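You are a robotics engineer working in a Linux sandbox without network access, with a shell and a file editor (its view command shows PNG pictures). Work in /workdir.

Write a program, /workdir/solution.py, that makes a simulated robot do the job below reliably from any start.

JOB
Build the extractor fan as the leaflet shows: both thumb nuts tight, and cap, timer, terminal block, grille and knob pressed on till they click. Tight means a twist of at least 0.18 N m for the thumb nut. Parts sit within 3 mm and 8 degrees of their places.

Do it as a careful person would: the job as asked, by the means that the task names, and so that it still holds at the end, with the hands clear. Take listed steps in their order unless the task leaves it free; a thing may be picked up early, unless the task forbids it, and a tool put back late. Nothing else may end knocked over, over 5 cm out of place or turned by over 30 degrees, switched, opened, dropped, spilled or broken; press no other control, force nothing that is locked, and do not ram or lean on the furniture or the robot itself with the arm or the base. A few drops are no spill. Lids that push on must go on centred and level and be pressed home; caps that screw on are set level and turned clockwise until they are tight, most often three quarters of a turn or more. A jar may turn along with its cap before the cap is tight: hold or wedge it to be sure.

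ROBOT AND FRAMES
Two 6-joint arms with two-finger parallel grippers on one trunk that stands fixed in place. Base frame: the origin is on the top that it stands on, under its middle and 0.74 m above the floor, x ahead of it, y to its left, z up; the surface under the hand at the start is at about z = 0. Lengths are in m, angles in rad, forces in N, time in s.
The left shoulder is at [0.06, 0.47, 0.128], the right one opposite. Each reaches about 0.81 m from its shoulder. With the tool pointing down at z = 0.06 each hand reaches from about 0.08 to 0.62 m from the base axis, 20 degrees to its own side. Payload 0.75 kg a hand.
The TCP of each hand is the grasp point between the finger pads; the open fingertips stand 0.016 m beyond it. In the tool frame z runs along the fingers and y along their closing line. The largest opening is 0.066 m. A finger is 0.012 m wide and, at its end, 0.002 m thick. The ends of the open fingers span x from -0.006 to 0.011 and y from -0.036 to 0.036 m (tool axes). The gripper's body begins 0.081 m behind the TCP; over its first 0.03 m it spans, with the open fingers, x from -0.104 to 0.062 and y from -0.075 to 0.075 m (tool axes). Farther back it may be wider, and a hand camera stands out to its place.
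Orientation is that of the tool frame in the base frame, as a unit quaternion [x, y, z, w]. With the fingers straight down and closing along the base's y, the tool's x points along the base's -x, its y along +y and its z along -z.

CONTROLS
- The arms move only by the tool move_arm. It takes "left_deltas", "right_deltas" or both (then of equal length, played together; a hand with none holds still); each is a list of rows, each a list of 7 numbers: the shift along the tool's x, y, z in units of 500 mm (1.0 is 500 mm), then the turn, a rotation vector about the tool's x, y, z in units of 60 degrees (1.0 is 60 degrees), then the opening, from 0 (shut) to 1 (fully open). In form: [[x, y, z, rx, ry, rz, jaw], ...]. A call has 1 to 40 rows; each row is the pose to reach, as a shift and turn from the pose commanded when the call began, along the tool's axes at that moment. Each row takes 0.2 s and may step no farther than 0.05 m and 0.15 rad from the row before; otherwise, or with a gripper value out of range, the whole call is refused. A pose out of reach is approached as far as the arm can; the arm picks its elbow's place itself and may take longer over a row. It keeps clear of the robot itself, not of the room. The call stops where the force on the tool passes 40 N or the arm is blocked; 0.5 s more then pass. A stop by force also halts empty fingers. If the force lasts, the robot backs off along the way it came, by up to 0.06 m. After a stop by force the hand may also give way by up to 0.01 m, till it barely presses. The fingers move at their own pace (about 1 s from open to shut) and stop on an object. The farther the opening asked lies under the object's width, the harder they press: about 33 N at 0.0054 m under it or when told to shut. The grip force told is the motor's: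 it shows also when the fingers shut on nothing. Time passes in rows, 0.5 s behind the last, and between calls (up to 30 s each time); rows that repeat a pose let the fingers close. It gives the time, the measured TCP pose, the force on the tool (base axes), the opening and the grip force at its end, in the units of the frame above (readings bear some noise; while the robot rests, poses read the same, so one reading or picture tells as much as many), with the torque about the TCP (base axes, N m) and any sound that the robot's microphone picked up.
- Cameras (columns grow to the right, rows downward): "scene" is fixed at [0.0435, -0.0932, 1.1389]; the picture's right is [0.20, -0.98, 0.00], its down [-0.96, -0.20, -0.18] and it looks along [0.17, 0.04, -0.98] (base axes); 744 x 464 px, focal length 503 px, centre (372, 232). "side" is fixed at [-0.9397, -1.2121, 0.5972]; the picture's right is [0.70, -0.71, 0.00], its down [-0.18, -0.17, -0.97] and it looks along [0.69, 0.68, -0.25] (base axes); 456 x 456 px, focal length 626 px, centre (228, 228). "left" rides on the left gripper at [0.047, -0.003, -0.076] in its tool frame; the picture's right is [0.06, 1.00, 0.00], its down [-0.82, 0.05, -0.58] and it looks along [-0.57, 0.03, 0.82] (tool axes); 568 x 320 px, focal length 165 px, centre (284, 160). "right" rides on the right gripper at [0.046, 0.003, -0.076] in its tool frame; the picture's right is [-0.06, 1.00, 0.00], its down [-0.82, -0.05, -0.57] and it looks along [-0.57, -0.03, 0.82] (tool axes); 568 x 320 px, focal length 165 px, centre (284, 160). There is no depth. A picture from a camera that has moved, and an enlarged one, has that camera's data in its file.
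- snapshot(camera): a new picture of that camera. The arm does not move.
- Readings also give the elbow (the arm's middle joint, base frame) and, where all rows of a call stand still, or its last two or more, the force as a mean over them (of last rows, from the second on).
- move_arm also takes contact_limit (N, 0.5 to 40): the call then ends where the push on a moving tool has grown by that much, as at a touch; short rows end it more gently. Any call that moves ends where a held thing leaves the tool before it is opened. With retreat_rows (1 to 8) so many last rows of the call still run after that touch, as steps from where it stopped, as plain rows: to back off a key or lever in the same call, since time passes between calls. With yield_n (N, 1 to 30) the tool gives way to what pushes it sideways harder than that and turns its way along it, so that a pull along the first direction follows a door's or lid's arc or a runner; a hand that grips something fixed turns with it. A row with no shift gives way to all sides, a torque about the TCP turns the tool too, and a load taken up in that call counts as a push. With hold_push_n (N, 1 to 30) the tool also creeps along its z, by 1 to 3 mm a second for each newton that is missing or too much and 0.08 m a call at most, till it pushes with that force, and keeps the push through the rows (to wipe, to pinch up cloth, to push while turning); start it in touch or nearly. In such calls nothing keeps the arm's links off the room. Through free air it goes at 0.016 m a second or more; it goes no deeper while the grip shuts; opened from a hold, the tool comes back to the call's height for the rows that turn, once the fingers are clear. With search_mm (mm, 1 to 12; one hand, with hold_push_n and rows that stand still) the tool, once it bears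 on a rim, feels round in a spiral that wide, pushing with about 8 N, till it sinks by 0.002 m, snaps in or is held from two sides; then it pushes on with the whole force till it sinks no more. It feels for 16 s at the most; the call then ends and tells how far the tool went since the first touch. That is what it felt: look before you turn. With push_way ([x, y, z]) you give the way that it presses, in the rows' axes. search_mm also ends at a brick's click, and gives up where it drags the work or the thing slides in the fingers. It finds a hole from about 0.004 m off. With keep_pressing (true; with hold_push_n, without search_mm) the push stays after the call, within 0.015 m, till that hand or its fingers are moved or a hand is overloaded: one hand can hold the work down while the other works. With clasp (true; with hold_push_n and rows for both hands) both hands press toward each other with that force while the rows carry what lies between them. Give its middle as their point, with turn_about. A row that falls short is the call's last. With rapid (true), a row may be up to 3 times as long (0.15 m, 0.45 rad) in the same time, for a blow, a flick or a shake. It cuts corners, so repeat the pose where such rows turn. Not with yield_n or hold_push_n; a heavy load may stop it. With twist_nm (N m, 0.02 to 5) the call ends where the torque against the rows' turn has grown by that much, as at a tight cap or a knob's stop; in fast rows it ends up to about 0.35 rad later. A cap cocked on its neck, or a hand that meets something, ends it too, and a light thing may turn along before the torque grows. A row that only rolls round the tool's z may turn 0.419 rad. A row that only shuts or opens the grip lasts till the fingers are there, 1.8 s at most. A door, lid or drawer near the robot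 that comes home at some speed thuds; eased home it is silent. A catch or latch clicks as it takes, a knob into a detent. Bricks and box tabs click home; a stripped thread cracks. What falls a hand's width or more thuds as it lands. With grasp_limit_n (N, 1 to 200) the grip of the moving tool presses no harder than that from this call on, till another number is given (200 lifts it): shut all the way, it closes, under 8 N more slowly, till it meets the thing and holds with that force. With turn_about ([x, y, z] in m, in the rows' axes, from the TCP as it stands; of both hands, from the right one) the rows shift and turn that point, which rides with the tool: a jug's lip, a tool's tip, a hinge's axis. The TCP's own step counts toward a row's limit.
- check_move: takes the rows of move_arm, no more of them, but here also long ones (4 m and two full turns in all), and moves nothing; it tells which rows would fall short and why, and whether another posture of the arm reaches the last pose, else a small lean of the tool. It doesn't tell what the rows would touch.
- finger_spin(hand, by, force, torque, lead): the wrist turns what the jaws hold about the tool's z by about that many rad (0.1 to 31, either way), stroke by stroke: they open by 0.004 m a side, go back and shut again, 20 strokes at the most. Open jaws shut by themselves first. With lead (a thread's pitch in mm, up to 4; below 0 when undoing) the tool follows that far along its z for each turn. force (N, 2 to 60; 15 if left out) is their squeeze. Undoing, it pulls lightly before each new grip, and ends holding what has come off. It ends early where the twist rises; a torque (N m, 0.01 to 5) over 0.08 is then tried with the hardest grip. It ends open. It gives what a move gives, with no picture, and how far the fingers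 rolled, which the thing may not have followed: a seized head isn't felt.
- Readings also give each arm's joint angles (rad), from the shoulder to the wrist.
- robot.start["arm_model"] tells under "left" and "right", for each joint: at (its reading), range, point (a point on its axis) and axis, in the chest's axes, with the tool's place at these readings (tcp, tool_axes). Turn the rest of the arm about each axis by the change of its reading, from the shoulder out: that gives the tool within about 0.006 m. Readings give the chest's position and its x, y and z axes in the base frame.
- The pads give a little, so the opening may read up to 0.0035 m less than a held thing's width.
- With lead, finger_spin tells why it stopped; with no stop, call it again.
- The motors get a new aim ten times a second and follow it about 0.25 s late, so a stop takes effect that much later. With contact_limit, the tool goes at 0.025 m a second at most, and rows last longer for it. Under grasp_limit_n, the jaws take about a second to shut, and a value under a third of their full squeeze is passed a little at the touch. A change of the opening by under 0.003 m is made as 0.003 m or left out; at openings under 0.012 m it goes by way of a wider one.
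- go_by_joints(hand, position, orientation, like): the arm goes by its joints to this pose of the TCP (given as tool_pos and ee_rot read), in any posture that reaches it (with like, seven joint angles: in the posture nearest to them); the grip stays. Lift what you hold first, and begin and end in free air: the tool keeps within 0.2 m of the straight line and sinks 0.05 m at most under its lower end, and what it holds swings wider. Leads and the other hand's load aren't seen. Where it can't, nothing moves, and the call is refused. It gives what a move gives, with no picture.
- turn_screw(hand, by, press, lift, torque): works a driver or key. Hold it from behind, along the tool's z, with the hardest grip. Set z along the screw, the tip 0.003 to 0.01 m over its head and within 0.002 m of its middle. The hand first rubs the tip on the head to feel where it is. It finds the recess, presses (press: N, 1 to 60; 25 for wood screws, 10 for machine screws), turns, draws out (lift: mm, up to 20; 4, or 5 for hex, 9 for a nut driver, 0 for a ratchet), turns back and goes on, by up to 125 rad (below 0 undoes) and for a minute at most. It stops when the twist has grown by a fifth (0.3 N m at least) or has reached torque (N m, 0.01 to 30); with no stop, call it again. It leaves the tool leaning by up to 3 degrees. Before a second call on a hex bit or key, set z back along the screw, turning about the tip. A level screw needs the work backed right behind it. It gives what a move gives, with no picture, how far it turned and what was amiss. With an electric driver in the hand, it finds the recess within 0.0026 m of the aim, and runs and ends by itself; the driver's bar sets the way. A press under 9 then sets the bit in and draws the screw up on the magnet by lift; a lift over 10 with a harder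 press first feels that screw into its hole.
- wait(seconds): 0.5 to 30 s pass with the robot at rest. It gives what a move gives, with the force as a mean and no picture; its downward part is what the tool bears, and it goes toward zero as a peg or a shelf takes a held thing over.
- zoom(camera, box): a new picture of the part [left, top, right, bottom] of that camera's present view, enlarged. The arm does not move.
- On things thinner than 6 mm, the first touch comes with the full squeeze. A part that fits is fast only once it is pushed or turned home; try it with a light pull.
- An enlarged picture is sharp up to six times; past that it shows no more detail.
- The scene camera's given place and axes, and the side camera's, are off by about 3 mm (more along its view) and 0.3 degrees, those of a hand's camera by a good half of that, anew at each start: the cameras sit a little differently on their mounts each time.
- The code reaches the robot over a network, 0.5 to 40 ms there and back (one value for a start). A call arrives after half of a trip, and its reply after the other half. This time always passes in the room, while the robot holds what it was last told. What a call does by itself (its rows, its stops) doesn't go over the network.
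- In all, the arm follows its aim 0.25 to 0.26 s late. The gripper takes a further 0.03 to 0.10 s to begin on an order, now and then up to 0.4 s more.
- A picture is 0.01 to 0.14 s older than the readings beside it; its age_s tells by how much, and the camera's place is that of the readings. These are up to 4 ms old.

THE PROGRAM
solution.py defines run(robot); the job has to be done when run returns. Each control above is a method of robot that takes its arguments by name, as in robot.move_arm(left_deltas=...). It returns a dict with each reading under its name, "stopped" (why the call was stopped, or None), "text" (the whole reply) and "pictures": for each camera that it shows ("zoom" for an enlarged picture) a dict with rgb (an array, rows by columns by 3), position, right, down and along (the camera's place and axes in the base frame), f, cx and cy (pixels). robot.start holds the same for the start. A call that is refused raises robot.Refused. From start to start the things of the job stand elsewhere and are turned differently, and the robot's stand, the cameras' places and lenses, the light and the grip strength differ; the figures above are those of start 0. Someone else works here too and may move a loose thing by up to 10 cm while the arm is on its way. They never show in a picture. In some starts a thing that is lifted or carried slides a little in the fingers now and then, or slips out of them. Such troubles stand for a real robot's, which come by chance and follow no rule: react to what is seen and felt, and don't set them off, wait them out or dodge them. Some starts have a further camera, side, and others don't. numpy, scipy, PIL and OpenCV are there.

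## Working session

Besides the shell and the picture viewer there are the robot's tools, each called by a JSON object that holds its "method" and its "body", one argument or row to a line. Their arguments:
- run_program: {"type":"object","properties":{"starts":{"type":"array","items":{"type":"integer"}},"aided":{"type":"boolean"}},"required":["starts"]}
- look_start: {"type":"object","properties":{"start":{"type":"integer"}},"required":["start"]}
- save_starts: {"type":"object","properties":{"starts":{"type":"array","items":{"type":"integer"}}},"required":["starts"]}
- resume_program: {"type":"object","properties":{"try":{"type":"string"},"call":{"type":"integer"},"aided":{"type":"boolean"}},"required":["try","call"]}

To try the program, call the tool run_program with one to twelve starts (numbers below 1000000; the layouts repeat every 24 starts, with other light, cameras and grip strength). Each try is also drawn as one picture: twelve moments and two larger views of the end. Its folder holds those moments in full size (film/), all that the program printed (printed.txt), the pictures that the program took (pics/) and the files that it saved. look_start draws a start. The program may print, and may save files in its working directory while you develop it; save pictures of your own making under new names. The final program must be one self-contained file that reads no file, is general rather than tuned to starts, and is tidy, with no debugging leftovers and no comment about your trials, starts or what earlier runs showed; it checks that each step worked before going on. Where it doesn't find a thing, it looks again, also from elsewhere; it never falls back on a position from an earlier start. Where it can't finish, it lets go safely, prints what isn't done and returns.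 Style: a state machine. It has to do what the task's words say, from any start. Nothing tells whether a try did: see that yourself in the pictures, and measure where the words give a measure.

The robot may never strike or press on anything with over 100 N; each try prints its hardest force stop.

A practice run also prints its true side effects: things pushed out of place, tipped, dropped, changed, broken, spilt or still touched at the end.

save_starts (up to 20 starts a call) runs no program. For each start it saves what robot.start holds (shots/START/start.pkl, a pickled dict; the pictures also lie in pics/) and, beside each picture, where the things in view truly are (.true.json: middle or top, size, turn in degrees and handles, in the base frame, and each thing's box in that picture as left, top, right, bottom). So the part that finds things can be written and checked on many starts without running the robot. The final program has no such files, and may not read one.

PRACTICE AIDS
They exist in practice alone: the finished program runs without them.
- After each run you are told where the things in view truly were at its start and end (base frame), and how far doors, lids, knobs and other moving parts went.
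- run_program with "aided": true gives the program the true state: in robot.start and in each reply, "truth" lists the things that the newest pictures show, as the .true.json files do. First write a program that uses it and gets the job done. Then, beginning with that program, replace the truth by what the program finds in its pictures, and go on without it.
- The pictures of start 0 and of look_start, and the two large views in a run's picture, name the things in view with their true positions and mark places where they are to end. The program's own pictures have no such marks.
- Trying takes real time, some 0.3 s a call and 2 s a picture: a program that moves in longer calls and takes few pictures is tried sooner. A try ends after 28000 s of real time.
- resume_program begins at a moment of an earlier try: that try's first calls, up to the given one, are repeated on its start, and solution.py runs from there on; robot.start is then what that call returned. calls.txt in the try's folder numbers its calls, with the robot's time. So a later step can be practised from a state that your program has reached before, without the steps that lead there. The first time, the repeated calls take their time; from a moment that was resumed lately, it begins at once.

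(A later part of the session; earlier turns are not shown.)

View /workdir/runs/051_start327/film.png

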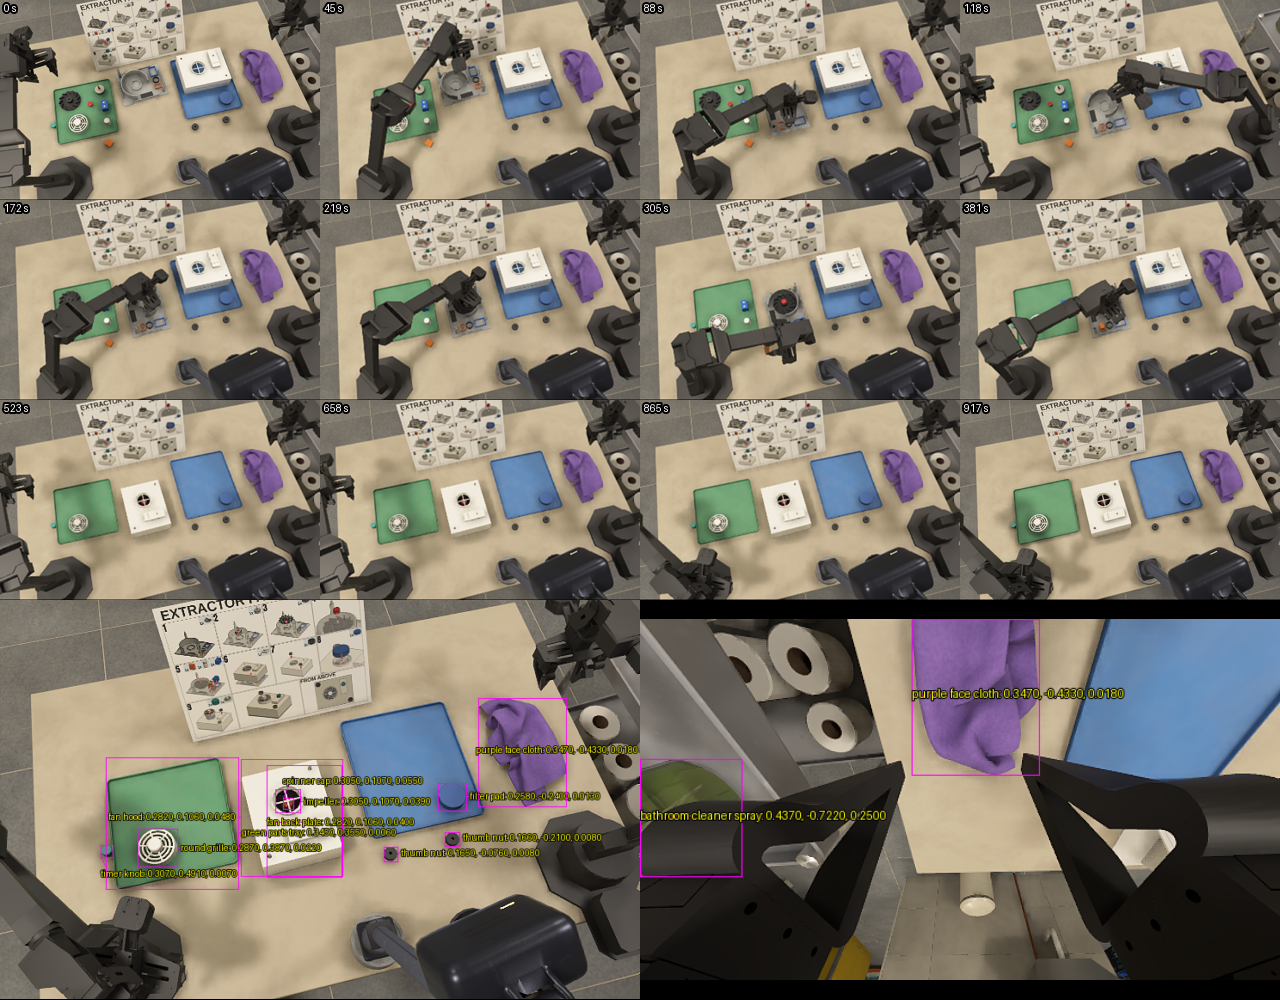

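```bash
cd /workdir && cat src/e_parts.py src/f_bench.py
```

```text
# ---------------------------------------------------------------- what is known of the things

QUARTER_X, QUARTER_Y = turn([np.pi / 2, 0, 0]), turn([0, np.pi / 2, 0])


class Part:
    """A thing, and where it is: on the table, in a hand or on another part (sizes are given in mm).

    pinch, width: the point at which it is gripped, and how wide it is there.
    on, seat: the part that takes it, and its place on that part.
    entry: how far above its seat it meets its socket or shaft.
    short: how far above its seat the fingers let it go.
    sides: in how many turns about its height it looks alike (0: it is round).
    marks: where a block's top bears a screw or a dot, along its long side.
    clicks, soft: whether it is pressed on till it clicks, and whether it squashes in a grip."""

    def __init__(self, name, shape, colour, size, pinch, width=None, on=None, seat=(0, 0, 0), entry=0, short=0,
                 sides=0, marks=(), clicks=False, soft=False):
        self.name, self.shape, self.colour, self.size = name, shape, colour, np.array(size) * MM
        self.pinch, self.width = np.array(pinch) * MM, (width or size[0]) * MM
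        self.on, self.seat, self.entry, self.short = on, np.array(seat) * MM, entry * MM, short * MM
        self.sides, self.marks, self.clicks, self.soft = sides, np.array(marks) * MM, clicks, soft
        self.host, self.local = None, None
        self.fast = False       # it has clicked home, or is screwed tight
        self.upset = False      # something has gone wrong with it, so it may have fallen over
        self.ruled_out = []     # places where it seemed to be, but was not

    @property
    def pose(self):
        return self.local if self.host is None else self.host.pose @ self.local

    @property
    def known(self):
        return self.local is not None and getattr(self.host, 'known', True)

    def put(self, pose, host=None):
        self.host, self.local = host, pose if host is None else inv(host.pose) @ pose

    def lose(self):
        self.host = self.local = None
        self.upset = True

    @property
    def middle(self):
        return apply(self.pose, self.size * UP / 2)

    def corners(self, margin=0., pose=None):
        signs = np.array(list(itertools.product((-1, 1), repeat=3)))
        return apply(self.pose if pose is None else pose, signs * (self.size / 2 + margin) + self.size * UP / 2)

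    def footprint(self, margin):
        """Points all over the ground that it covers, in its own frame."""
        x, y = (np.linspace(-half, half, int(half / .005)) for half in self.size[:2] / 2 + margin)
        return np.array(list(itertools.product(x, y, [0.])))

    def width_along(self, way):
        """How wide it is between fingers that close this way, given in its own frame."""
        return self.size[np.abs(way).argmax()] if self.sides == 2 else self.width

    def on_seat(self):
        """Whether it has entered its socket or shaft, if not all the way."""
        local = inv(self.on.pose) @ self.pose
        *aside, height = local[:3, 3] - self.seat
        turned = abs(wrapped(yaw_of(local) * self.sides)) / max(self.sides, 1)
        return norm(aside) < .0025 and max(tilt_of(local), turned) < 7 * DEG and height < self.entry

    def distances(self, points, limit):
        """How far these points are from the part, up to limit."""
        local = apply(inv(self.pose), points)
        near = (np.abs(local - self.size * UP / 2) < self.size / 2 + limit).all(1)
        distances = np.full(len(points), limit)
        if near.any():
            distances[near] = np.minimum(self.shape.distance(local[near]), limit)
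        return distances

    def resting(self, spot, axes):
        """The pose in which it rests on this spot, turned as these axes tell."""
        middle = spot + np.abs(axes[2]) @ self.size / 2 * UP
        return frame(axes, middle - axes[:, 2] * self.size[2] / 2)

    def attitudes(self):
        """The turns in which to look for it, in a list for each face that it may rest on."""
        if not self.sides:
            lying = [turn_z(yaw * DEG) @ QUARTER_X for yaw in range(0, 360, 20)]
            return [[np.eye(3)], lying] if self.upset and self.size[0] < .06 else [[np.eye(3)]]
        leans = [np.eye(3), QUARTER_X, QUARTER_Y] if self.sides == 2 else [np.eye(3)]
        step = 15 if self.sides == 2 else 5
        return [[turn_z(yaw * DEG) @ lean for yaw in range(0, 360 // self.sides, step)] for lean in leans]


def fan_parts():
    """The fan's parts, in the leaflet's order."""
    plate = Part('back plate', plate_shape(), (144, 140, 128), (200, 160, 80), (28.3, -1, 26), 3, sides=1)
    motor = Part('motor', motor_shape(), (210, 202, 180), (42, 42, 51), (0, 0, 16),
                 on=plate, seat=(*AXIS, 6), entry=7.1)
    impeller = Part('impeller', impeller_shape(), (63, 62, 58), (92, 92, 19), (0, 0, 11), 26,
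                    on=motor, seat=(0, 0, 24), entry=27)
    cap = Part('cap', cap_shape(), (206, 72, 62), (20, 20, 14), (0, 0, 8.5),
               on=motor, seat=(0, 0, 42.5), entry=8.5, clicks=True)
    terminal = Part('terminal block', terminal_shape(), (220, 125, 50), (24, 16, 28), (0, 0, 19),
                    on=plate, seat=(66, -33, 6), entry=8.1, sides=2, marks=(-6.8, 0, 6.8), clicks=True)
    capacitor = Part('capacitor', capacitor_shape(), (220, 213, 193), (22, 22, 38), (0, 0, 26),
                     on=plate, seat=(66, -2, 6), entry=10.2)
    timer = Part('timer', timer_shape(), (75, 120, 189), (26, 40, 32), (0, 0, 21),
                 on=plate, seat=(66, 43, 6), entry=8.8, sides=2, marks=(-9, 9), clicks=True)
    hood = Part('hood', hood_shape(), (240, 235, 215), (200, 160, 85), (52, 0, 72.5), 35.5,
                on=plate, seat=(0, 0, 6), entry=15, sides=1)
    nuts = [Part('thumb nut', add_nut(Shape(.5)), (75, 73, 68), (27, 27, 15), (0, 0, 10),
                 on=plate, seat=(*stud, 68), entry=12, short=5.5) for stud in STUDS]
    pad = Part('filter pad', pad_shape(), (80, 107, 151), (58, 58, 18), (0, 0, 13.5),
               on=hood, seat=(*AXIS, 60), entry=9, short=6, soft=True)
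    knob = Part('knob', knob_shape(), (75, 168, 148), (22, 22, 14), (0, 0, 8.5),
                on=hood, seat=(*KNOB_SHAFT, 76), entry=9, clicks=True)
    grille = Part('grille', grille_shape(), (225, 220, 200), (76, 76, 35.5), (0, 0, 29.5), 29,
                  on=hood, seat=(*AXIS, 62), entry=7, clicks=True)
    return [plate, motor, impeller, cap, terminal, capacitor, timer, hood, *nuts, pad, knob, grille]


def trays():
    return [Part(name, tray_shape(length, colour), colour, (length, 250, 12), (0, 0, 4), sides=sides)
            for name, length, colour, sides in (('green tray', 250, (101, 144, 104), 4),
                                                ('blue tray', 290, (100, 140, 180), 1))]


def surroundings():
    """The robot's own feet and mast, and the far end of the table, where the leaflet leans."""
    shape = Shape().lathe([(48, 0), (48, 40), (32, 40), (32, 600), (0, 600)], DARK, outlined=False)
    for y in (-470, 470):
        shape.lathe([(105, 0), (105, 30), (100, 30), (100, 190), (0, 190)], DARK, 60, y, outlined=False)
    for step in range(6):
        shape.box(720 + 30 * step, 0, 400, 1200, 0, 45 * (step + 1), DARK, edges='')
    part = Part('surroundings', shape, DARK, (2000, 2000, 600), (0, 0, 0))
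    part.put(np.eye(4))
    return part


# ---------------------------------------------------------------- finding things

TABLE = (200, 185, 150)
CELL = .002
FIELD = np.stack(np.meshgrid(np.arange(.03, .55, CELL), np.arange(-.42, .62, CELL), 0., indexing='ij'), -1)[:, :, 0]
# How likely a part is at each place: less so toward the leaflet, whose print looks like parts, and not in the mast.
PLAUSIBLE = np.interp(FIELD[..., 0], (.47, .52), (1, .15)) * (norm(FIELD, axis=2) > .06)


def tone(rgb):
    """Brightness and two colour ratios, all as logarithms."""
    log = np.log(np.asarray(rgb, 'f4') + 15)
    return np.stack([log.mean(-1), log[..., 0] - log[..., 1], log[..., 2] - log[..., 1]], -1)


def likeness(tones, colour):
    wanted = tone(colour)
    spread = .05 + .22 * norm(wanted[1:])
    return np.exp(-.5 * np.square((tones - wanted) / [.45, spread, spread]).sum(-1))


def tint_of(view):
    """What the light and the camera add to each tone, judged by the table's top."""
    tones = tone(view.rgb[::4, ::4]).reshape(-1, 3) - tone(TABLE)
    table = tones[(np.abs(tones) < [.45, .12, .15]).all(1)]
    return np.median(table, 0) if len(table) > 200 else np.zeros(3)


def colour_match(view, part, pose):
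    """How like the part's colour the picture is where the part would show."""
    corners = view.project(apply(pose, part.shape.points[::7]))
    inside = corners.mean(0) + np.vstack([share * (corners - corners.mean(0)) for share in (.3, .5, .7)])
    return np.percentile(likeness(tone(view.sample(inside, .7)) - tint_of(view), part.colour), 75)


def likely_spots(view, part, ground, count):
    """Where on the ground the picture shows a patch of the part's size and colour: (score, spot)."""
    sizes = np.sort(part.size)[1:] if part.sides == 2 else part.size[:2]
    inner = min(sizes) / 2 - .003
    outer = (norm(sizes) if part.sides else sizes[0]) / 2 + .003
    pixels = view.project(ground + (part.pinch[2] + .005) * UP)
    rgb = view.sample(pixels, .7)
    seen = view.shows(pixels.reshape(-1, 2)).reshape(rgb.shape[:2])
    alike = (likeness(tone(rgb) - view.tint, part.colour) * seen).astype('f4')
    disc = cv2.getStructuringElement(cv2.MORPH_ELLIPSE, (2 * int(inner / CELL) + 1,) * 2)
    fill = cv2.filter2D(alike, -1, disc / disc.sum(), borderType=cv2.BORDER_CONSTANT)
    steps = []
    for way in (turn_z(k * np.pi / 6)[:2, 0] / CELL for k in range(12)):
        a, b = (np.roll(rgb, np.round(way * radius).astype(int), (0, 1)) for radius in (inner, outer))
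        step = np.abs(a - b).sum(-1) / ((a + b).sum(-1) / 2 + 180)
        steps.append(step / (step + .06))
    score, spots = PLAUSIBLE * fill * np.sort(steps, 0)[:7].mean(0) ** 2, []
    for _ in range(count):
        cell = np.unravel_index(score.argmax(), score.shape)
        spots.append((score[cell], ground[cell]))
        score[norm(FIELD - FIELD[cell], axis=2) < outer] = 0
    return [(score, spot) for score, spot in spots if score > max(.015, .25 * spots[0][0])]


def recognise(view, part, spot, reach, others=()):
    """Fits of the part within about reach of this spot, one for each face that it may rest on.

    Returns a list of (score, pose), the best first."""
    pixels, fits = reach * view.focal / norm(view.pose[:3, 3] - spot), []
    for turns in part.attitudes():
        guesses = []
        for axes in turns:
            pose = part.resting(spot, axes)
            score, shift = best_shift(view, part.shape, pose, pixels, others)
            height = spot[2] + part.size[2] / 2
            pixel = view.project([*spot[:2], height])
            change = view.at_height(pixel + shift, height) - view.at_height(pixel, height)
            guesses.append((score, frame(axes, pose[:3, 3] + change)))
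        tries = [fit([view], part.shape, pose, (.01, .01, .002, .002, .002, .2), (8, 6, 4, 3, 2.5, 2.5), others)
                 for _, pose in best_first(guesses)[:2 if part.sides == 2 else 4]]
        fits.append(best_first([(score, pose) for pose, score, _ in tries])[0])
    return best_first(fits)


def search(view, part, ground):
    """The places where the picture may show the part: (score, pose), the best first."""
    count, reach = (2, .06) if part.size[0] > .1 else (5, .008)
    found = []
    for patch, spot in likely_spots(view, part, ground, count):
        score, pose = recognise(view, part, spot, reach)[0]
        found.append((score * np.sqrt(patch), pose))
    return best_first(found)


def best_first(results):
    return sorted(results, key=lambda result: -result[0])


# ---------------------------------------------------------------- the bench: seeing and planning

HEADROOM = .025             # a hand and its load cross the table this far above the tallest thing
ELBOW_ROOM = .008           # nearer than this, a thing counts as in the way
ON_TABLE = (.005, .005, .002, .003, .003, .05)      # doubts about a pose: shifts and turns
IN_HAND = (.003, .003, .003, .006, .006, .03)
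ASKEW = (.004, .004, .004, .05, .05, .05)
RIM = .009                  # a fallen part may lie this high, across the rim of a socket or a tray
SEEN = .4                   # the least share of its edges by which a hand's camera knows a part
ALIKE = .1                  # the least likeness of its colour
# Where the hand looks at the back plate from, to calibrate itself: yaw, lean, height, distance.
CALIBRATION_VIEWS = ((0, 10, .2, .06), (55, 0, .17, .02), (130, 0, .16, .02), (55, 25, .16, .1),
                     (0, -20, .15, -.04), (-55, 20, .16, .09), (-130, 0, .16, .02), (-15, 30, .15, .12))
TIPPING_LEANS = (-40, -35, -30, 50, 55, 60)         # leans of a grip that can tip a part by a quarter turn
STEEP = -.45                # the fingers point down at least this much
SPOTS = np.array(list(itertools.product(np.arange(.1, .47, .02), np.arange(-.3, .53, .02), [0.])))
RING = np.array([turn_z(k * np.pi / 24)[:, 0] for k in range(48)])
NO_LOAD = np.zeros((0, 3))


def bearing(vector):
    return np.arctan2(vector[1], vector[0])


def easiest_first(ways):
    return sorted(ways, key=lambda way: way[0])


def stands(part):
    return tilt_of(part.pose) < 30 * DEG


def tipped_faces(part):
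    """The attitudes into which to tip a fallen part: onto its foot or, if it is on its head, onto a side."""
    return [QUARTER_X, QUARTER_Y, QUARTER_X.T, QUARTER_Y.T] if part.pose[2, 2] < -.5 else [np.eye(3)]


def can_set_down(part, grip, opening, axes):
    """Whether a hand with this grip can rest the part in this attitude without touching the ground itself."""
    tool = part.resting(0 * UP, axes) @ grip
    return tool[2, 2] < STEEP and apply(tool, hand_points(round(opening, 3)))[:, 2].min() > .0007


class Bench:
    """The arms and the things before them."""

    def __init__(self, robot):
        self.robot = robot
        self.arms = self.left, self.right = Arm(robot, 'left'), Arm(robot, 'right')
        self.parts, self.trays, self.fixed = fan_parts(), trays(), surroundings()
        self.plate, self.hood, self.nuts = self.parts[0], self.parts[7], self.parts[8:10]
        self.scene, self.scene_fix = View(robot.start['pictures']['scene']), np.eye(4)

    def things(self, *skip):
        return [p for p in self.parts + self.trays if p.known and p not in skip]

    def neighbours(self, part):
        """The shapes and poses of the parts that may hide some of this one."""
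        return [(p.shape, p.pose) for p in self.things(part, *self.trays)
                if norm(p.middle - part.middle) < (norm(p.size) + norm(part.size)) / 2 + .03]

    def floor_under(self, points, *skip):
        """These points, set on what lies there: the table, a tray, or the fan."""
        flat, eye = np.reshape(points, (-1, 3)) * [1, 1, 0], 50 * UP
< truncated lines 294-362 >
...    self.put_by_face(part, pose)
                part.put(part.resting(self.floor_of(part), part.pose[:3, :3]))
                return True
        return False

    def identify(self, views, part, guesses=()):
        """Fit a loose part to close views in each way that it may rest, also askew or on its seat.

        Returns the fits that differ, as (score, pose) with the best first, and all poses tried."""
        others, guesses = self.neighbours(part), list(guesses)
        for rise in (0, RIM) if part.upset else (0,):
            guesses += [pose for _, pose in recognise(views[-1], part, self.floor_of(part) + rise * UP, .012, others)]
        tries = [(pose, ON_TABLE, 0) for pose in guesses] + [(part.pose, ASKEW, .12)]
        seat = part.on.pose @ upright(part.seat + part.entry / 3 * UP)
        if norm((seat - part.pose)[:2, 3]) < .02:
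            tries.append((seat, ASKEW, 0))
        results, fits = [], []
        for guess, doubt, penalty in tries:
            pose, score, _ = fit(views, part.shape, guess, doubt, others=others)
            if colour_match(views[-1], part, pose) > ALIKE:
                results.append((score - penalty, pose))
        for score, pose in best_first(results):
            if all(np.abs(np.abs(pose[2, :3]) - np.abs(other[2, :3])).max() > .5 for _, other in fits):
                fits.append((score, pose))
        return fits, guesses

    def measure(self, arm, part, doubt, view=None):
        """Refine a part's pose with a hand's camera; what is mounted on it follows."""
        face = self.face_of(part)
        view = view or arm.look(face.corners(.008))
        others, pose = self.neighbours(face), face.pose
        best = fit([view], face.shape, pose, doubt, others=others)
        if best[1] < .6:
            reach = .012 * view.focal / norm(view.pose[:3, 3] - face.middle)
            guess = shifted_in(view, pose, best_shift(view, face.shape, pose, reach, others)[1])
            second = fit([view], face.shape, guess, doubt, others=others, prior=pose)
            best = second if second[1] > best[1] + .05 else best
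        if best[1] < SEEN:
            raise Trouble(f'the {face.name} is not where it was')
        self.put_by_face(part, best[0])

    def measure_load(self, arm, part):
        """See how a part sits in the fingers: it may have slid in them, or swung about the pads."""
        view = arm.look(part.corners(.014))
        pose, pads, closing = part.pose, apply(arm.pose, PADS), arm.pose[:3, 1]
        shape = part.shape
        if part.soft:
            shape = Squashed(shape, closing @ pose[:3, :3], np.clip(arm.opening / part.width, .5, 1))
        swing = np.r_[np.cross(closing, pose[:3, 3] - pads), closing]
        slid = np.c_[np.diag(IN_HAND), .1 * swing]
        reach = .008 * view.focal / norm(view.pose[:3, 3] - pads)
        steady, score, _ = fit([view], shape, pose, IN_HAND)
        fits = [(score, .05, steady)]
        for sinkings in ((0,), (.008, .016, .024)):
            guesses = [raised(frame(turn(closing * angle), pads) @ frame(None, -pads) @ pose, -sinking)
                       for angle in np.arange(-4, 5) * .07 for sinking in sinkings]
            for _, shift, guess in best_first([(*best_shift(view, shape, g, reach), g) for g in guesses])[:3]:
                found, score, _ = fit([view], shape, shifted_in(view, guess, shift), slid, prior=guess)
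                change = between(pose, found)
                fits.append((score, -.8 * abs(change[3:] @ closing) - 5 * abs(change[2]), found))
            if max(score + odds for score, odds, _ in fits) > .55:
                break
        # A pose that hides many of the part's edges explains less of the picture.
        shown = np.array([len(Edges(view, shape, found)) + 1 for *_, found in fits])
        _, score, found = best_first([(odds + (score - SEEN) * share, score, found)
                                      for (score, odds, found), share in zip(fits, np.minimum(shown / shown[0], 1))])[0]
        if score < SEEN:
            raise Trouble('it is not in the fingers as it was')
        part.put(found, arm)

    def calibrate(self, arm, doubt):
        """Look at the back plate from all round, to learn where the hand truly is."""
        plate, rough, sightings = self.plate, self.plate.pose, []
        ahead, arm.flaws = bearing(rough[:3, 3] - arm.shoulder), 0 * arm.flaws
        for yaw, lean, height, back in CALIBRATION_VIEWS:
            yaw = ahead + yaw * DEG
            point = rough[:3, 3] + height * UP - back * turn_z(yaw)[:, 0]
            poses = [tool_pose(point - pull * turn_z(ahead)[:, 0], yaw, lean * DEG) for pull in np.arange(0, .2, .02)]
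            arm.travel(next((pose for pose in poses if arm.reaches(raised(pose, .02), .05)), poses[-1]))
            view, pose = arm.look(plate.corners(.01)), plate.pose
            if len(sightings) < 3:
                guesses = [moved(pose, np.array([0, 0, rise, 0, 0, spin]))
                           for rise in (-.012, 0, .012) for spin in np.arange(-2, 3) * .05]
                _, shift, pose = max(((*best_shift(view, plate.shape, guess, 30 if sightings else 50), guess)
                                      for guess in guesses), key=lambda result: result[0])
                pose = shifted_in(view, pose, shift)
            pose, score, covariance = fit([view], plate.shape, pose, [.02] * 3 + [.1] * 3, (8, 6, 4, 2.5, 2.5))
            if score > .42:
                weight = inv(np.linalg.cholesky(covariance + np.diag(np.repeat([.0003, .0025], 3) ** 2)))
                sightings.append((view.joints, inv(view.pose) @ pose, weight))
                pose, misfits = arm.calibrate(sightings, rough, doubt)
                plate.put(pose)
        while len(sightings) >= 5 and misfits.max() > 4:
            del sightings[misfits.argmax()]
            pose, misfits = arm.calibrate(sightings, rough, doubt)
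            plate.put(pose)
        if len(sightings) < 5:
            raise Trouble(f'the {arm.side} hand could not calibrate itself on the back plate')

    def correct_scene(self, seen_at):
        """Set the scene camera right by the back plate, which it saw at seen_at and whose true pose is known now."""
        view, plate = self.scene_view(), self.plate
        pose, score, _ = fit([view], plate.shape, seen_at, (.02, .02, .015, .001, .001, .02), (6, 4, 3, 2.5, 2.5))
        if score < .3 or norm(view.project(pose[:3, 3]) - view.project(seen_at[:3, 3])) > 4:
            raise Trouble('it has been moved')
        self.scene_fix = plate.pose @ inv(pose) @ self.scene_fix
        for part in self.things(plate):
            part.local = None

    def top_is_marked(self, arm, part):
        """Whether the block's face at its top bears the screws or dots of its true top."""
        view = arm.look(part.corners(.008))
        self.measure(arm, part, ON_TABLE, view)
        long_side = np.eye(3)[part.size[:2].argmax()]
        marks = apply(part.pose, part.size * UP + np.outer(part.marks, long_side))
        gap = part.pose[:3, :3] @ (part.size * long_side) / 7
        before, at, after = (tone(view.sample(view.project(marks + k * gap), 1.))[:, 1:] for k in (-1, 0, 1))
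        contrast = np.minimum(norm(at - before, axis=1), norm(at - after, axis=1)) - norm(after - before, axis=1)
        return contrast.max() > .18

    # -- planning

    def crowding(self, points, *skip):
        """How close these points come to things; infinite where they touch."""
        distances = np.array([np.minimum(points[:, 2], ELBOW_ROOM)] + [
            part.distances(points, ELBOW_ROOM) for part in [self.fixed, *self.things(*skip)]])
        return np.square(1 - distances / ELBOW_ROOM).sum() if distances.min() > .0007 else np.inf

    def cruising(self, pose, load=NO_LOAD):
        """The pose raised until the hand and its load (points in the tool's frame) pass over everything."""
        tops = [p.pose[2, 3] + p.size[2] for p in self.things() if not isinstance(p.host, Arm)]
        lowest = (np.vstack([hand_points(FULL_OPENING), load]) @ pose[2, :3]).min() + pose[2, 3]
        return raised(pose, max(max([.08, *tops]) + HEADROOM - lowest, 0))

    def cost(self, arm, pose, opening, *skip, load=NO_LOAD, margin=.15):
        """How awkward a pose of the hand is; infinite where it can't be had."""
        strain = arm.strain(pose, margin)
        if strain == np.inf or not (arm.clears_mast(pose) and arm.reaches(self.cruising(pose, load), margin)):
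            return np.inf
        return strain + self.crowding(apply(pose, hand_points(round(opening, 3))), *skip)

    def building_site(self):
        """A free place for the back plate, with the hood's box toward the robot."""
        plate, wanted = self.plate, np.array([.275, .095, 0])
        offsets = itertools.product(np.arange(-4, 5) * .01, np.arange(-5, 6) * .01, [0])
        for offset in sorted(offsets, key=norm):
            pose = upright(wanted + offset, np.pi)
            studs = [self.cruising(hand_at(apply(pose, nut.seat))) for nut in self.nuts]
            if (all(self.left.reaches(raised(stud, .01), .1) for stud in studs)
                    and self.crowding(apply(pose, plate.footprint(.01) + .009 * UP), plate) == 0):
                return pose
        raise Trouble('there is no room for it')

    def viewpoint(self, arm, point, distance, yaws=np.arange(0, 360, 30) * DEG, leans=(0, 25, 45, -20)):
        """The cost and the pose of the easiest view of a point."""
        poses = [hand_at(point, yaw, lean * DEG) @ frame(None, (-.015, 0, -distance))
                 for yaw in yaws for lean in leans]
        return easiest_first([(self.cost(arm, pose, FULL_OPENING), pose) for pose in poses])[0]

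    def grips(self, arm, part, leans):
        """The ways to take a part: (cost, tool pose in the part's frame, opening), the easiest first."""
        pose, ways = part.pose, []
        point = apply(pose, part.pinch)
        if not stands(part):
            point = apply(pose, min(part.pinch[2], part.size[2] / 2 + .002) * UP)
            point[2] = max(point[2], self.floor_of(part)[2] + .0115)
        if part.sides:
            flat = [k for k in range(1 if part.sides == 1 else 3) if abs(pose[2, k]) < .5]
            yaws = [bearing(pose[:3, k]) + side * np.pi / 2 for k in flat for side in (1, -1)]
        elif stands(part):
            yaws = np.arange(0, 360, 15) * DEG
        else:
            yaws = [bearing(side * pose[:3, 2]) for side in (1, -1)]
        for yaw, lean in itertools.product(yaws, leans):
            tool = hand_at(point, yaw, lean * DEG)
            width = part.width_along(tool[:3, 1] @ pose[:3, :3])
            if arm.drawn_in(self.cruising(tool, apply(inv(tool), part.corners())), .15) is None:
                continue
            for gap, rise, penalty in ((.006, 0, 0), (.003, 0, 3), (.004, .004, 6)):
                opening = min(width + 2 * gap, FULL_OPENING)
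                cost = self.cost(arm, raised(tool, rise), opening) + penalty
                if cost < np.inf:
                    ways.append((cost, inv(pose) @ raised(tool, rise), opening))
                    break
        return easiest_first(ways)

    def easiest_seat(self, arm, part, grip, opening, margin=.15):
        """The cost and the pose, on the part that takes it, of the easiest way round to mount a part."""
        step, load = 360 // part.sides if part.sides else 15, part.corners(pose=inv(grip))
        seats, base = [upright(part.seat, yaw * DEG) for yaw in range(0, 360, step)], raised(part.on.pose, part.short)
        return easiest_first([(self.cost(arm, base @ seat @ grip, opening, part, load=load, margin=margin), seat)
                              for seat in seats])[0]

    def way_to_seat(self, part, arms):
        """The easiest way to take a standing part straight to its seat: (arm, grip, opening) or None."""
        lean_sets = [[0]] if part.short else [[0], [20, -20, 25, -25, 30, -30]]
        for leans, arm in itertools.product(lean_sets, arms):
            ways, seat_costs = [], {}
            for cost, grip, opening in self.grips(arm, part, leans):
                kind = grip.tobytes() if part.sides else round(grip[2, 0], 2)
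                if kind not in seat_costs:
                    seat_costs[kind] = self.easiest_seat(arm, part, grip, opening)[0]
                ways.append((cost + seat_costs[kind], grip, opening))
            if ways and easiest_first(ways)[0][0] < np.inf:
                return arm, *easiest_first(ways)[0][1:]
        return None

    def leads_on(self, part, pose):
        """Whether the left hand could mount the part from this pose, or at least tip it."""
        before = part.pose
        part.put(pose)
        if stands(part):
            good = self.way_to_seat(part, [self.left]) is not None
        else:
            good = any(cost < 9 and can_set_down(part, grip, opening, face)
                       for cost, grip, opening in self.grips(self.left, part, TIPPING_LEANS)
                       for face in tipped_faces(part))
        part.put(before)
        return good

    def free_spots(self, part):
        """Places on the table or a tray, handy for the left arm, with room for a part."""
        radius = norm(np.sort(part.size)[1:]) / 2 if part.sides or not stands(part) else part.size[0] / 2
        around = np.vstack([RING * r for r in np.arange(radius + .02, 0, -.008)]) + .009 * UP
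        span = norm((SPOTS - self.left.shoulder)[:, :2], axis=1)
        floors = self.floor_under(SPOTS[(span > .27) & (span < .53), None] + (radius + .012) * RING[::6], part)
        level = floors[(np.ptp(floors[..., 2], axis=1) < MM) & (floors[:, 0, 2] < .005)].mean(1)
        return [spot for spot in level if self.crowding(around + spot, part) < 1]

    def way_to_spot(self, arm, part, attitudes, leans):
        """The easiest way to set a part down in one of these attitudes, so that it can go on from there.

        Returns (arm, grip, opening, pose) or None."""
        grips = [(cost, grip, opening, [axes for axes in attitudes if can_set_down(part, grip, opening, axes)])
                 for cost, grip, opening in self.grips(arm, part, leans)]
        grips, ways = [way for way in grips if way[3]][:4], []
        for spot, (cost, grip, opening, turns) in itertools.product(self.free_spots(part) if grips else [], grips):
            effort = cost + 2 * norm(spot - part.middle)
            poses = (part.resting(spot, axes) for axes in turns)
            ways += [(effort + arm.strain(pose @ grip), grip, opening, pose) for pose in poses]
        ways = [(least + self.cost(arm, pose @ grip, opening, part) - arm.strain(pose @ grip), grip, opening, pose)
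                for least, grip, opening, pose in easiest_first(ways)[:1200] if least < np.inf]
        return next(((arm, grip, opening, pose) for cost, grip, opening, pose in easiest_first(ways)[:60]
                     if cost < np.inf and self.leads_on(part, pose)), None)
```

```bash
cd /workdir && cat src/g_job.py
```

```text
# ---------------------------------------------------------------- the job

PARKED = {'left': tool_pose([.36, .52, .2]), 'right': tool_pose([.36, -.47, .2])}
# Where the hands' cameras look for a part that the scene camera does not show.
LOOKOUTS = {'left': ((.3, .3), (.15, .25), (.35, .45), (.22, .08)), 'right': ((.28, -.15), (.12, -.15), (.25, 0))}
# Where a part is tried against its seat, in mm from where the seat is seen.
PROBES = ((0, 0), (0, 0), (0, .8), (0, 0), (.8, 0), (-.8, 0), (0, -.8), (0, 0))
TIGHT = .26                 # N m: the twist that a nut is given, well over the least that will do
SOFT_SQUEEZE = 9            # N
PATIENCE = 70               # states spent on one part before the job is given up


class Job(Bench):
    """The state machine: each state is a method that returns the next state.

    To begin:     survey > learn_left > survey > place_plate > done > survey > learn_right
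    Each part:    survey (> sweep) > inspect (> find_top) > plan > pick > mount > check > done
    A detour:     pick > relay > inspect
    From check:   press > check, or steady > tighten > check, or plan to take the part anew
    On Trouble:   recover > survey, and give_up once PATIENCE is spent
    To end:       done > finish"""

    def __init__(self, robot):
        super().__init__(robot)
        self.todo, self.calibrated = list(self.parts), []
        self.arm = self.eye = self.left                     # the arm at work, and the one whose camera guides it
        self.grip = self.opening = self.spot = None         # how the part is taken, and where it is set down
        self.taken_from = self.held_at = self.held_width = None
        self.steps = self.presses = self.strokes = 0        # what has been spent on the present part

    @property
    def part(self):
        return self.todo[0]

    def other(self, arm):
        return self.right if arm is self.left else self.left

    def run(self, state):
        while state:
            self.steps += 1
            try:
                state = state() if self.steps <= PATIENCE else self.give_up()
            except (Trouble, self.robot.Refused) as trouble:
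                print(f'{self.part.name if self.todo else "parking"}: {trouble}')
                state = self.recover if self.todo else self.finish

    # -- handling

    def load_of(self, arm):
        return self.part.corners(pose=self.part.local) if self.todo and self.part.host is arm else NO_LOAD

    def fly(self, arm, pose):
        """Go up, across and down."""
        load = self.load_of(arm)
        aloft = arm.drawn_in(self.cruising(arm.pose, load), .01)
        aloft = arm.pose if aloft is None else aloft
        if arm.astray:
            arm.travel(aloft, pace=.015)
            arm.regain_aim()
        way = [aloft, self.cruising(pose, load), pose]
        arm.travel(*[b for a, b in zip([arm.pose] + way, way) if np.abs(a - b).max() > .002] or [pose])

    def park(self, *arms):
        for arm in arms:
            if np.abs(arm.pose - PARKED[arm.side]).max() > .05:
                self.fly(arm, PARKED[arm.side])

    def engage(self, arm):
        """Put this arm to work, and the other out of its way."""
        self.arm = self.eye = arm
        self.park(self.other(arm))
        return arm

    def take_up(self, arm, part, tool, opening):
        """Come down over a part, look once more, grip it and lift it a little."""
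        grip, above = inv(part.pose) @ tool, max(.04, part.size[2] - part.pinch[2] + .01)
        arm.jaw = opening
        self.fly(arm, raised(tool, above))
        self.measure(arm, part, ON_TABLE)
        if norm((part.pose @ grip - tool)[:3, 3]) > .004:
            arm.travel(raised(part.pose @ grip, above))
        arm.settle(raised(part.pose @ grip, .007), .002)
        arm.settle(part.pose @ grip, MM)
        arm.grip(0, SOFT_SQUEEZE if part.soft else 200)
        width = part.width_along(grip[:3, 1])
        if not max(width - (.02 if part.soft else .005), .001) < arm.opening < width + .0035:
            raise Trouble('the fingers did not close on it')
        self.taken_from, self.held_at, self.held_width = part.pose, apply(grip, PADS), arm.opening
        part.put(part.pose, arm)
        arm.travel(raised(arm.pose, .028), pace=.01)
        self.check_load(arm, part)

    def check_load(self, arm, part):
        self.measure_load(arm, part)
        if norm(apply(part.local, self.held_at) - PADS) > .008:
            raise Trouble('it has slid in the fingers')

    def carry_over(self, arm, part, pose):
        """Bring the held part high over this pose, and see how it has come through."""
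        self.fly(arm, self.cruising(pose @ inv(part.local), self.load_of(arm)))
        self.check_load(arm, part)

    def released(self, arm, part):
        """The opening that lets a part go."""
        return FULL_OPENING if part.soft else min(arm.opening + .01, FULL_OPENING)

    def let_go(self, arm, part):
        """Open the fingers and draw them up. The pad is let go above its collar, in which they would wedge."""
        held, opening = arm.opening, self.released(arm, part)
        if part.soft:
            rim = self.floor_under(part.middle + (part.width / 2 + .002) * RING, part)[:, 2].max()
            arm.rise_to(rim + TIP[2] + .0045)
        arm.relax()
        arm.grip(opening)
        if arm.opening < opening - .004:
            arm.grip(held)
            with contextlib.suppress(Trouble):      # the robot stops once, when it feels the wedged thing go
                arm.rise_to(arm.pose[2, 3] + .003)
            arm.rise_to(arm.pose[2, 3] + .006)
            arm.grip(opening)
        arm.travel(raised(arm.pose, .045), pace=.01)

    def set_down(self, arm, part, pose):
        """From above, lower the held part to this pose: by sight if it shows in the fingers, else by touch."""
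        arm.travel(raised(pose @ inv(part.local), .028))
        try:
            self.measure_load(arm, part)
        except Trouble:
            arm.lower_to_touch(.028)
        else:
            arm.settle(raised(pose @ inv(part.local), .002), .002)
            arm.push(max(part.pose[2, 3] - pose[2, 3], 0), 1.5)
        part.put(frame(pose[:3, :3], [*part.pose[:2, 3], pose[2, 3]]))
        self.let_go(arm, part)

    def put_back(self):
        """Return what is still held to where it was taken from, and open the hands."""
        arm, part = self.arm, self.part
        if part.host is arm:
            arm.take(self.robot.wait(seconds=1.))
            if arm.opening > max(.7 * self.held_width, .001):
                self.park(self.other(arm))
                self.fly(arm, raised(self.taken_from @ inv(part.local), .028))
                self.set_down(arm, part, self.taken_from)
            else:
                part.lose()
        for arm in self.arms:
            if arm.jaw == 0:
                arm.relax()
                arm.grip(self.released(arm, part))

    # -- the states: getting ready

    def survey(self):
        """With the arms out of the way, see where everything is."""
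        self.park(*self.arms)
        self.take_stock(self.scene_view())
        if self.plate.known and self.left not in self.calibrated:
            return self.learn_left
        if self.part is not self.plate and self.right not in self.calibrated:
            return self.learn_right
        if not self.part.known:
            return self.sweep
        return self.place_plate if self.part is self.plate else self.inspect

    def sweep(self):
        """Look for the part with the hands' cameras."""
        for arm in sorted(self.arms, key=lambda arm: len(arm.shunned)):
            self.engage(arm).jaw = FULL_OPENING
            for x, y in LOOKOUTS[arm.side]:
                cost, pose = self.viewpoint(arm, np.array([x, y, 0]), .17, leans=(0,))
                if cost < np.inf:
                    self.fly(arm, pose)
                    if self.find(arm.look(), self.part):
                        return self.survey if self.part is self.plate else self.inspect
        self.part.ruled_out = []
        raise Trouble('it is not in sight')

    def learn_left(self):
        """Calibrate the left arm, and with it the back plate's place and the scene camera."""
        seen_at = self.plate.pose
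        self.calibrate(self.engage(self.left), (.015, .015, 1e-5, 1e-5, 1e-5, .02))
        self.park(self.left)
        self.correct_scene(seen_at)
        self.calibrated.append(self.left)
        return self.survey

    def learn_right(self):
        """Calibrate the right arm on the back plate, whose place is known by now."""
        self.calibrate(self.engage(self.right), [1e-5] * 6)
        self.calibrated.append(self.right)
        return self.survey

    def place_plate(self):
        """Bring the back plate to where both arms reach all of it."""
        arm, plate, goal = self.engage(self.left), self.plate, self.building_site()
        grips = [hand_at(plate.pinch, yaw * DEG) for yaw in (86, 266)]
        grip = min(grips, key=lambda g: max(abs(arm.joints_for(pose @ g)[5]) for pose in (plate.pose, goal)))
        self.take_up(arm, plate, plate.pose @ grip, .018)
        grip, start = inv(plate.local), upright(self.taken_from[:3, 3], yaw_of(plate.pose))
        over = upright(goal[:3, 3], yaw_of(start))
        swing = (arm.joints_for(goal @ grip) - arm.joints_for(over @ grip))[5]
        swing += wrapped(yaw_of(goal) - yaw_of(over) - swing)
        way = [*np.linspace(start, over, 6), *(over @ upright((0, 0, 0), a) for a in np.linspace(0, swing, 19)[1:])]
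        swept = np.vstack([apply(pose, plate.footprint(.003)) for pose in way])
        height = next((h for h in (.028, .05, .07) if self.crowding(swept + (h - .01) * UP, plate) < np.inf), .11)
        arm.travel(*[raised(pose, height) @ grip for pose in (start, over)], pace=.02)
        arm.travel(*[raised(pose, height) @ grip for pose in way[11::6]])
        self.set_down(arm, plate, goal)
        self.measure(arm, plate, ON_TABLE)
        return self.done

    # -- the states: fetching a part

    def inspect(self):
        """Take a close look at the part; where it could lie in two ways, look from a second side."""
        part, distance = self.part, .06 + self.part.size[0] / 2
        cost, pose, arm = easiest_first([(cost + 10 * (arm.sign * part.middle[1] > .1), pose, arm) for arm in self.arms
                                         for cost, pose in [self.viewpoint(arm, part.middle, distance)]])[0]
        if cost == np.inf:
            raise Trouble('it is out of reach')
        self.engage(arm).jaw = FULL_OPENING
        self.fly(arm, pose)
        if part.fast or self.strokes:
            return self.check
        part.put(part.pose)
        views = [arm.look(part.corners(.025))]
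        fits, guesses = self.identify(views, part)
        if len(fits) > 1 and fits[1][0] > fits[0][0] - .15:
            yaws = bearing(pose[:3, 1]) + np.array([-30, 0, 30, 150, 180, 210]) * DEG
            self.fly(arm, self.viewpoint(arm, part.middle, distance, yaws, (25, 45))[1])
            fits, _ = self.identify(views + [arm.look(part.corners(.025))], part, guesses)
        if not fits or fits[0][0] < SEEN:
            part.ruled_out.append(part.pose[:3, 3])
            part.lose()
            raise Trouble('it is not where it was seen')
        part.put(fits[0][1])
        if part.on_seat():
            return self.check
        return self.find_top if part.sides == 2 else self.plan

    def find_top(self):
        """Tell a block's top from its foot; if it lies, by the end that is the easier to see."""
        arm, part = self.arm, self.part
        flip = frame(np.diag([1, -1, -1]), part.size * UP)
        if not stands(part):
            ends, before_top = [], np.outer(part.size[2] + np.arange(.003, .02, .003), UP)
            for pose in (part.pose, part.pose @ flip):
                cost, tool = self.viewpoint(arm, part.middle, .07, [bearing(-pose[:3, 2])], (20, 35))
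                ends.append((cost + min(self.crowding(apply(pose, before_top), part), 10), tool, pose))
            _, tool, pose = easiest_first(ends)[0]
            part.put(pose)
            self.fly(arm, tool)
        if not self.top_is_marked(arm, part):
            part.put(part.pose @ flip)
        return self.plan

    def plan(self):
        """Choose the arm and the grip: straight to the seat if that can be, else by way of a free spot."""
        part = self.part
        way = stands(part) and self.way_to_seat(part, self.arms)
        if way:
            self.arm, self.grip, self.opening, self.spot = *way, None
            return self.pick
        as_it_is = [np.eye(3) if stands(part) else part.pose[:3, :3]]
        tipping = [] if stands(part) else [(tipped_faces(part), TIPPING_LEANS)]
        choices = tipping + [(as_it_is, (0,)), (as_it_is, (25, -25, 40, 52))]
        for (faces, leans), arm in itertools.product(choices, self.arms):
            attitudes = [turn_z(yaw * DEG) @ face for yaw in range(0, 360, 30) for face in faces]
            way = self.way_to_spot(arm, part, attitudes, leans)
            if way:
                self.arm, self.grip, self.opening, self.spot = way
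                return self.pick
        raise Trouble('there is no way to take it')

    def pick(self):
        """Take the part as planned."""
        self.take_up(self.engage(self.arm), self.part, self.part.pose @ self.grip, self.opening)
        return self.mount if self.spot is None else self.relay

    def relay(self):
        """Set the part down where it can be taken better."""
        self.carry_over(self.arm, self.part, self.spot)
        self.set_down(self.arm, self.part, self.spot)
        return self.inspect

    # -- the states: fitting a part

    def choose_seat(self):
        grip = raised(inv(self.part.local), .003)
        cost, seat = self.easiest_seat(self.arm, self.part, grip, self.released(self.arm, self.part), .02)
        if cost == np.inf:
            raise Trouble('it sits badly in the fingers')
        return seat

    def mount(self):
        """Bring the part over its seat and feel it in. The hood hides its seat from the hand that holds it."""
        arm, part = self.arm, self.part
        eye = self.eye = self.other(arm) if part is self.hood else arm
        if eye is not arm:
            eye.jaw = FULL_OPENING
            self.fly(eye, hand_at(self.plate.middle, eye.sign * np.pi / 2, 45 * DEG) @ frame(None, (-.03, 0, -.17)))
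            self.measure(eye, self.plate, ON_TABLE)
        self.carry_over(arm, part, part.on.pose @ self.choose_seat())
        self.measure(eye, self.plate, ON_TABLE)
        seat, arm.sounds = self.choose_seat(), ''
        for probe in PROBES:
            arm.travel(raised(part.on.pose @ seat @ inv(part.local), part.entry + .016), pace=.015)
            if eye is arm:
                self.measure(arm, self.plate, ON_TABLE)
                self.check_load(arm, part)
            else:
                self.measure(eye, part, ASKEW)
            if self.feel_in(arm, part, part.on.pose @ seat, probe):
                break
        else:
            raise Trouble('it does not go in')
        try:
            arm.push_to_click(24 * part.clicks)
        finally:
            part.put(part.on.pose @ seat if part.soft else part.pose, part.on)
            part.fast = part.clicks and 'snap' in arm.sounds
        self.let_go(arm, part)
        return self.check

    def feel_in(self, arm, part, goal, probe):
        """Lower the held part gently toward its seat at goal; tells whether it has gone in."""
        tool = moved(goal, np.r_[probe, 0, 0, 0, 0] * MM) @ inv(part.local)
        arm.settle(raised(tool, part.entry + .0025))
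        arm.push(max((arm.pose - tool)[2, 3] - part.entry + .0035, 0), 2)
        height = (part.pose - goal)[2, 3]
        if height > part.entry - .0022:
            return False
        if part.soft:
            return True
        arm.push(max(height - part.short, 0), 2)
        *aside, height = (part.pose - goal)[:3, 3]
        return part.clicks or norm(aside) < .004 and height < max(.6 * part.entry, part.short + .002)

    def check(self):
        """See how the part sits, and what it still needs."""
        part = self.part
        if part is self.hood:
            part.put(part.pose)
        else:
            self.measure(self.eye, self.plate, ON_TABLE)
        self.measure(self.eye, part, ASKEW)
        part.put(part.pose, part.on)
        home = part.on_seat() and abs((part.local[:3, 3] - part.seat)[2]) < .0025
        if not (home and part.fast):
            if part in self.nuts and (self.strokes or part.on_seat()):
                return self.steady
            if (part.clicks or part.soft and not home) and part.on_seat() and self.presses < 2:
                return self.press
        if home or part.fast:
            part.put(part.on.pose @ upright([*part.local[:2, 3], part.seat[2]], yaw_of(part.local)), part.on)
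            return self.done
        part.put(part.pose)
        self.presses = 0
        return self.plan

    def press(self):
        """Press the part home with the shut fingertips."""
        part = self.part
        poses = [tool_pose(apply(part.pose, part.size * UP), yaw * DEG, lean * DEG) @ frame(None, -TIP)
                 for yaw in range(0, 360, 30) for lean in (0, 15)]
        _, pose, arm = easiest_first([(self.cost(arm, raised(pose, .004), 0.), pose, arm)
                                      for pose in poses for arm in self.arms])[0]
        self.engage(arm)
        self.presses += 1
        arm.jaw, arm.sounds = 0, ''
        self.fly(arm, raised(pose, .02))
        arm.settle(raised(pose, .003), MM)
        arm.push(.003 + max((part.local[:3, 3] - part.seat)[2], 0), 2)
        part.fast |= part.clicks and arm.push_to_click(28)
        arm.relax()
        arm.jaw = min(part.width + .01, FULL_OPENING)
        arm.travel(raised(arm.pose, .045), pace=.01)
        return self.check

    def steady(self):
        """With the other hand, hold the fan down, so that it cannot turn along with the nut."""
        arm = next((arm for arm in (self.arm, *self.arms) if self.screwing_poses(arm)), None)
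        pose = arm and self.steadying_pose(self.other(arm))
        if pose is None:
            raise Trouble('the hands cannot both reach the fan')
        if arm is not self.arm:
            self.engage(arm)
        helper = self.other(arm)
        arm.jaw, helper.jaw = self.part.width + .01, 0
        self.fly(arm, raised(self.screwing_poses(arm)[0], .045))
        self.fly(helper, raised(pose, .02))
        helper.settle(raised(pose, .003), .003)
        helper.push(.005, 6)
        return self.tighten

    def steadying_pose(self, helper):
        """Where shut fingers can bear on the hood, clear of the hand that rolls round over the nut; or None."""
        stud, ways = self.part.middle, []
        top = list(itertools.product(np.linspace(-.085, .085, 8), np.linspace(-.065, .065, 6), [.066]))
        for spot, yaw, lean in itertools.product(apply(self.hood.pose, top), range(0, 360, 15), (20, 35, 50)):
            pose = tool_pose(spot, yaw * DEG, lean * DEG) @ frame(None, -TIP)
            if norm(spot - stud) > .1 and helper.reaches(pose):
                x, y, z = (apply(pose, hand_points(0.)) - stud).T
                gap = (np.hypot(x, y) - np.interp(z, (.04, .06, .085), (.055, .09, .125))).min()
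                if gap > .012:
                    ways.append((self.cost(helper, raised(pose, .008), 0.) - 40 * min(gap, .04), pose))
        return next((pose for cost, pose in easiest_first(ways) if cost < np.inf), None)

    def screwing_poses(self, arm):
        """The poses of the hand over the nut, first the one from which it can roll farthest clockwise."""
        point = apply(self.part.pose, self.part.pinch) + PADS[2] * UP
        poses = [tool_pose(point, yaw * DEG) for yaw in range(0, 360, 10)]
        return sorted((pose for pose in poses if arm.reaches(pose, .1) and arm.reaches(raised(pose, .045))),
                      key=lambda pose: arm.sign * arm.joints_for(pose)[5])

    def tighten(self):
        """Screw the nut down, stroke by stroke, until it takes the twist that is asked for."""
        arm, nut, idle, torques = self.arm, self.part, [], [0., 0.]
        axes = self.screwing_poses(arm)[0][:3, :3]
        for _ in range(14):
            arm.travel(frame(axes, apply(nut.pose, nut.pinch) + .045 * UP))
            self.measure(arm, self.plate, ON_TABLE)
            self.measure(arm, nut, ON_TABLE)
            if not arm.settle(frame(axes, apply(nut.pose, nut.pinch) + PADS[2] * UP)):
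                continue
            arm.grip(0)
            if abs(arm.opening - nut.width) > .004:
                raise Trouble('the fingers did not close on it')
            self.strokes += 1
            loose = (nut.local[:3, 3] - nut.seat)[2] > .0022
            while arm.sign * arm.joints[5] < 2.7 and np.mean(torques[-2:]) < TIGHT:
                step = 1.9 if loose else np.clip(3.5 * (TIGHT - max(torques[-2:])), .12, 1)
                torque = arm.twist(min(step, 2.8 - arm.sign * arm.joints[5]))
                idle += [torque] * int(loose)
                torques.append(torque - np.median(idle or [.07]))
            nut.fast = bool(np.mean(torques[-2:]) >= TIGHT)
            self.let_go(arm, nut)
            if nut.fast:
                return self.check
        raise Trouble('it does not get tight')

    # -- the states: going on, and ending

    def done(self):
        """Go on to the next part."""
        part = self.todo.pop(0)
        print(f'{part.name}: in place')
        if part in self.nuts:
            self.merge_into_hood(part)
        self.steps = self.presses = self.strokes = 0
        for arm in self.arms:
            arm.shunned, arm.barred = [], []
        return self.survey if self.todo else self.finish

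    def recover(self):
        """After a setback, begin that step anew, in another posture if there is a choice."""
        for arm in self.arms:
            if arm.astray or arm in (self.arm, self.eye):
                arm.shunned.append(arm.bound_for)
        self.part.upset = True
        self.put_back()
        return self.survey

    def give_up(self):
        """Put down what is held, clear the hands, and tell what is left."""
        for step in (self.put_back, self.finish) if self.todo else ():
            with contextlib.suppress(Trouble, self.robot.Refused):
                step()
        print('Not done:', ', '.join(part.name for part in self.todo) or 'parking the arms')

    def finish(self):
        """Take the hands clear."""
        self.park(*self.arms)


def run(robot):
    job = Job(robot)
    job.run(job.survey)
```

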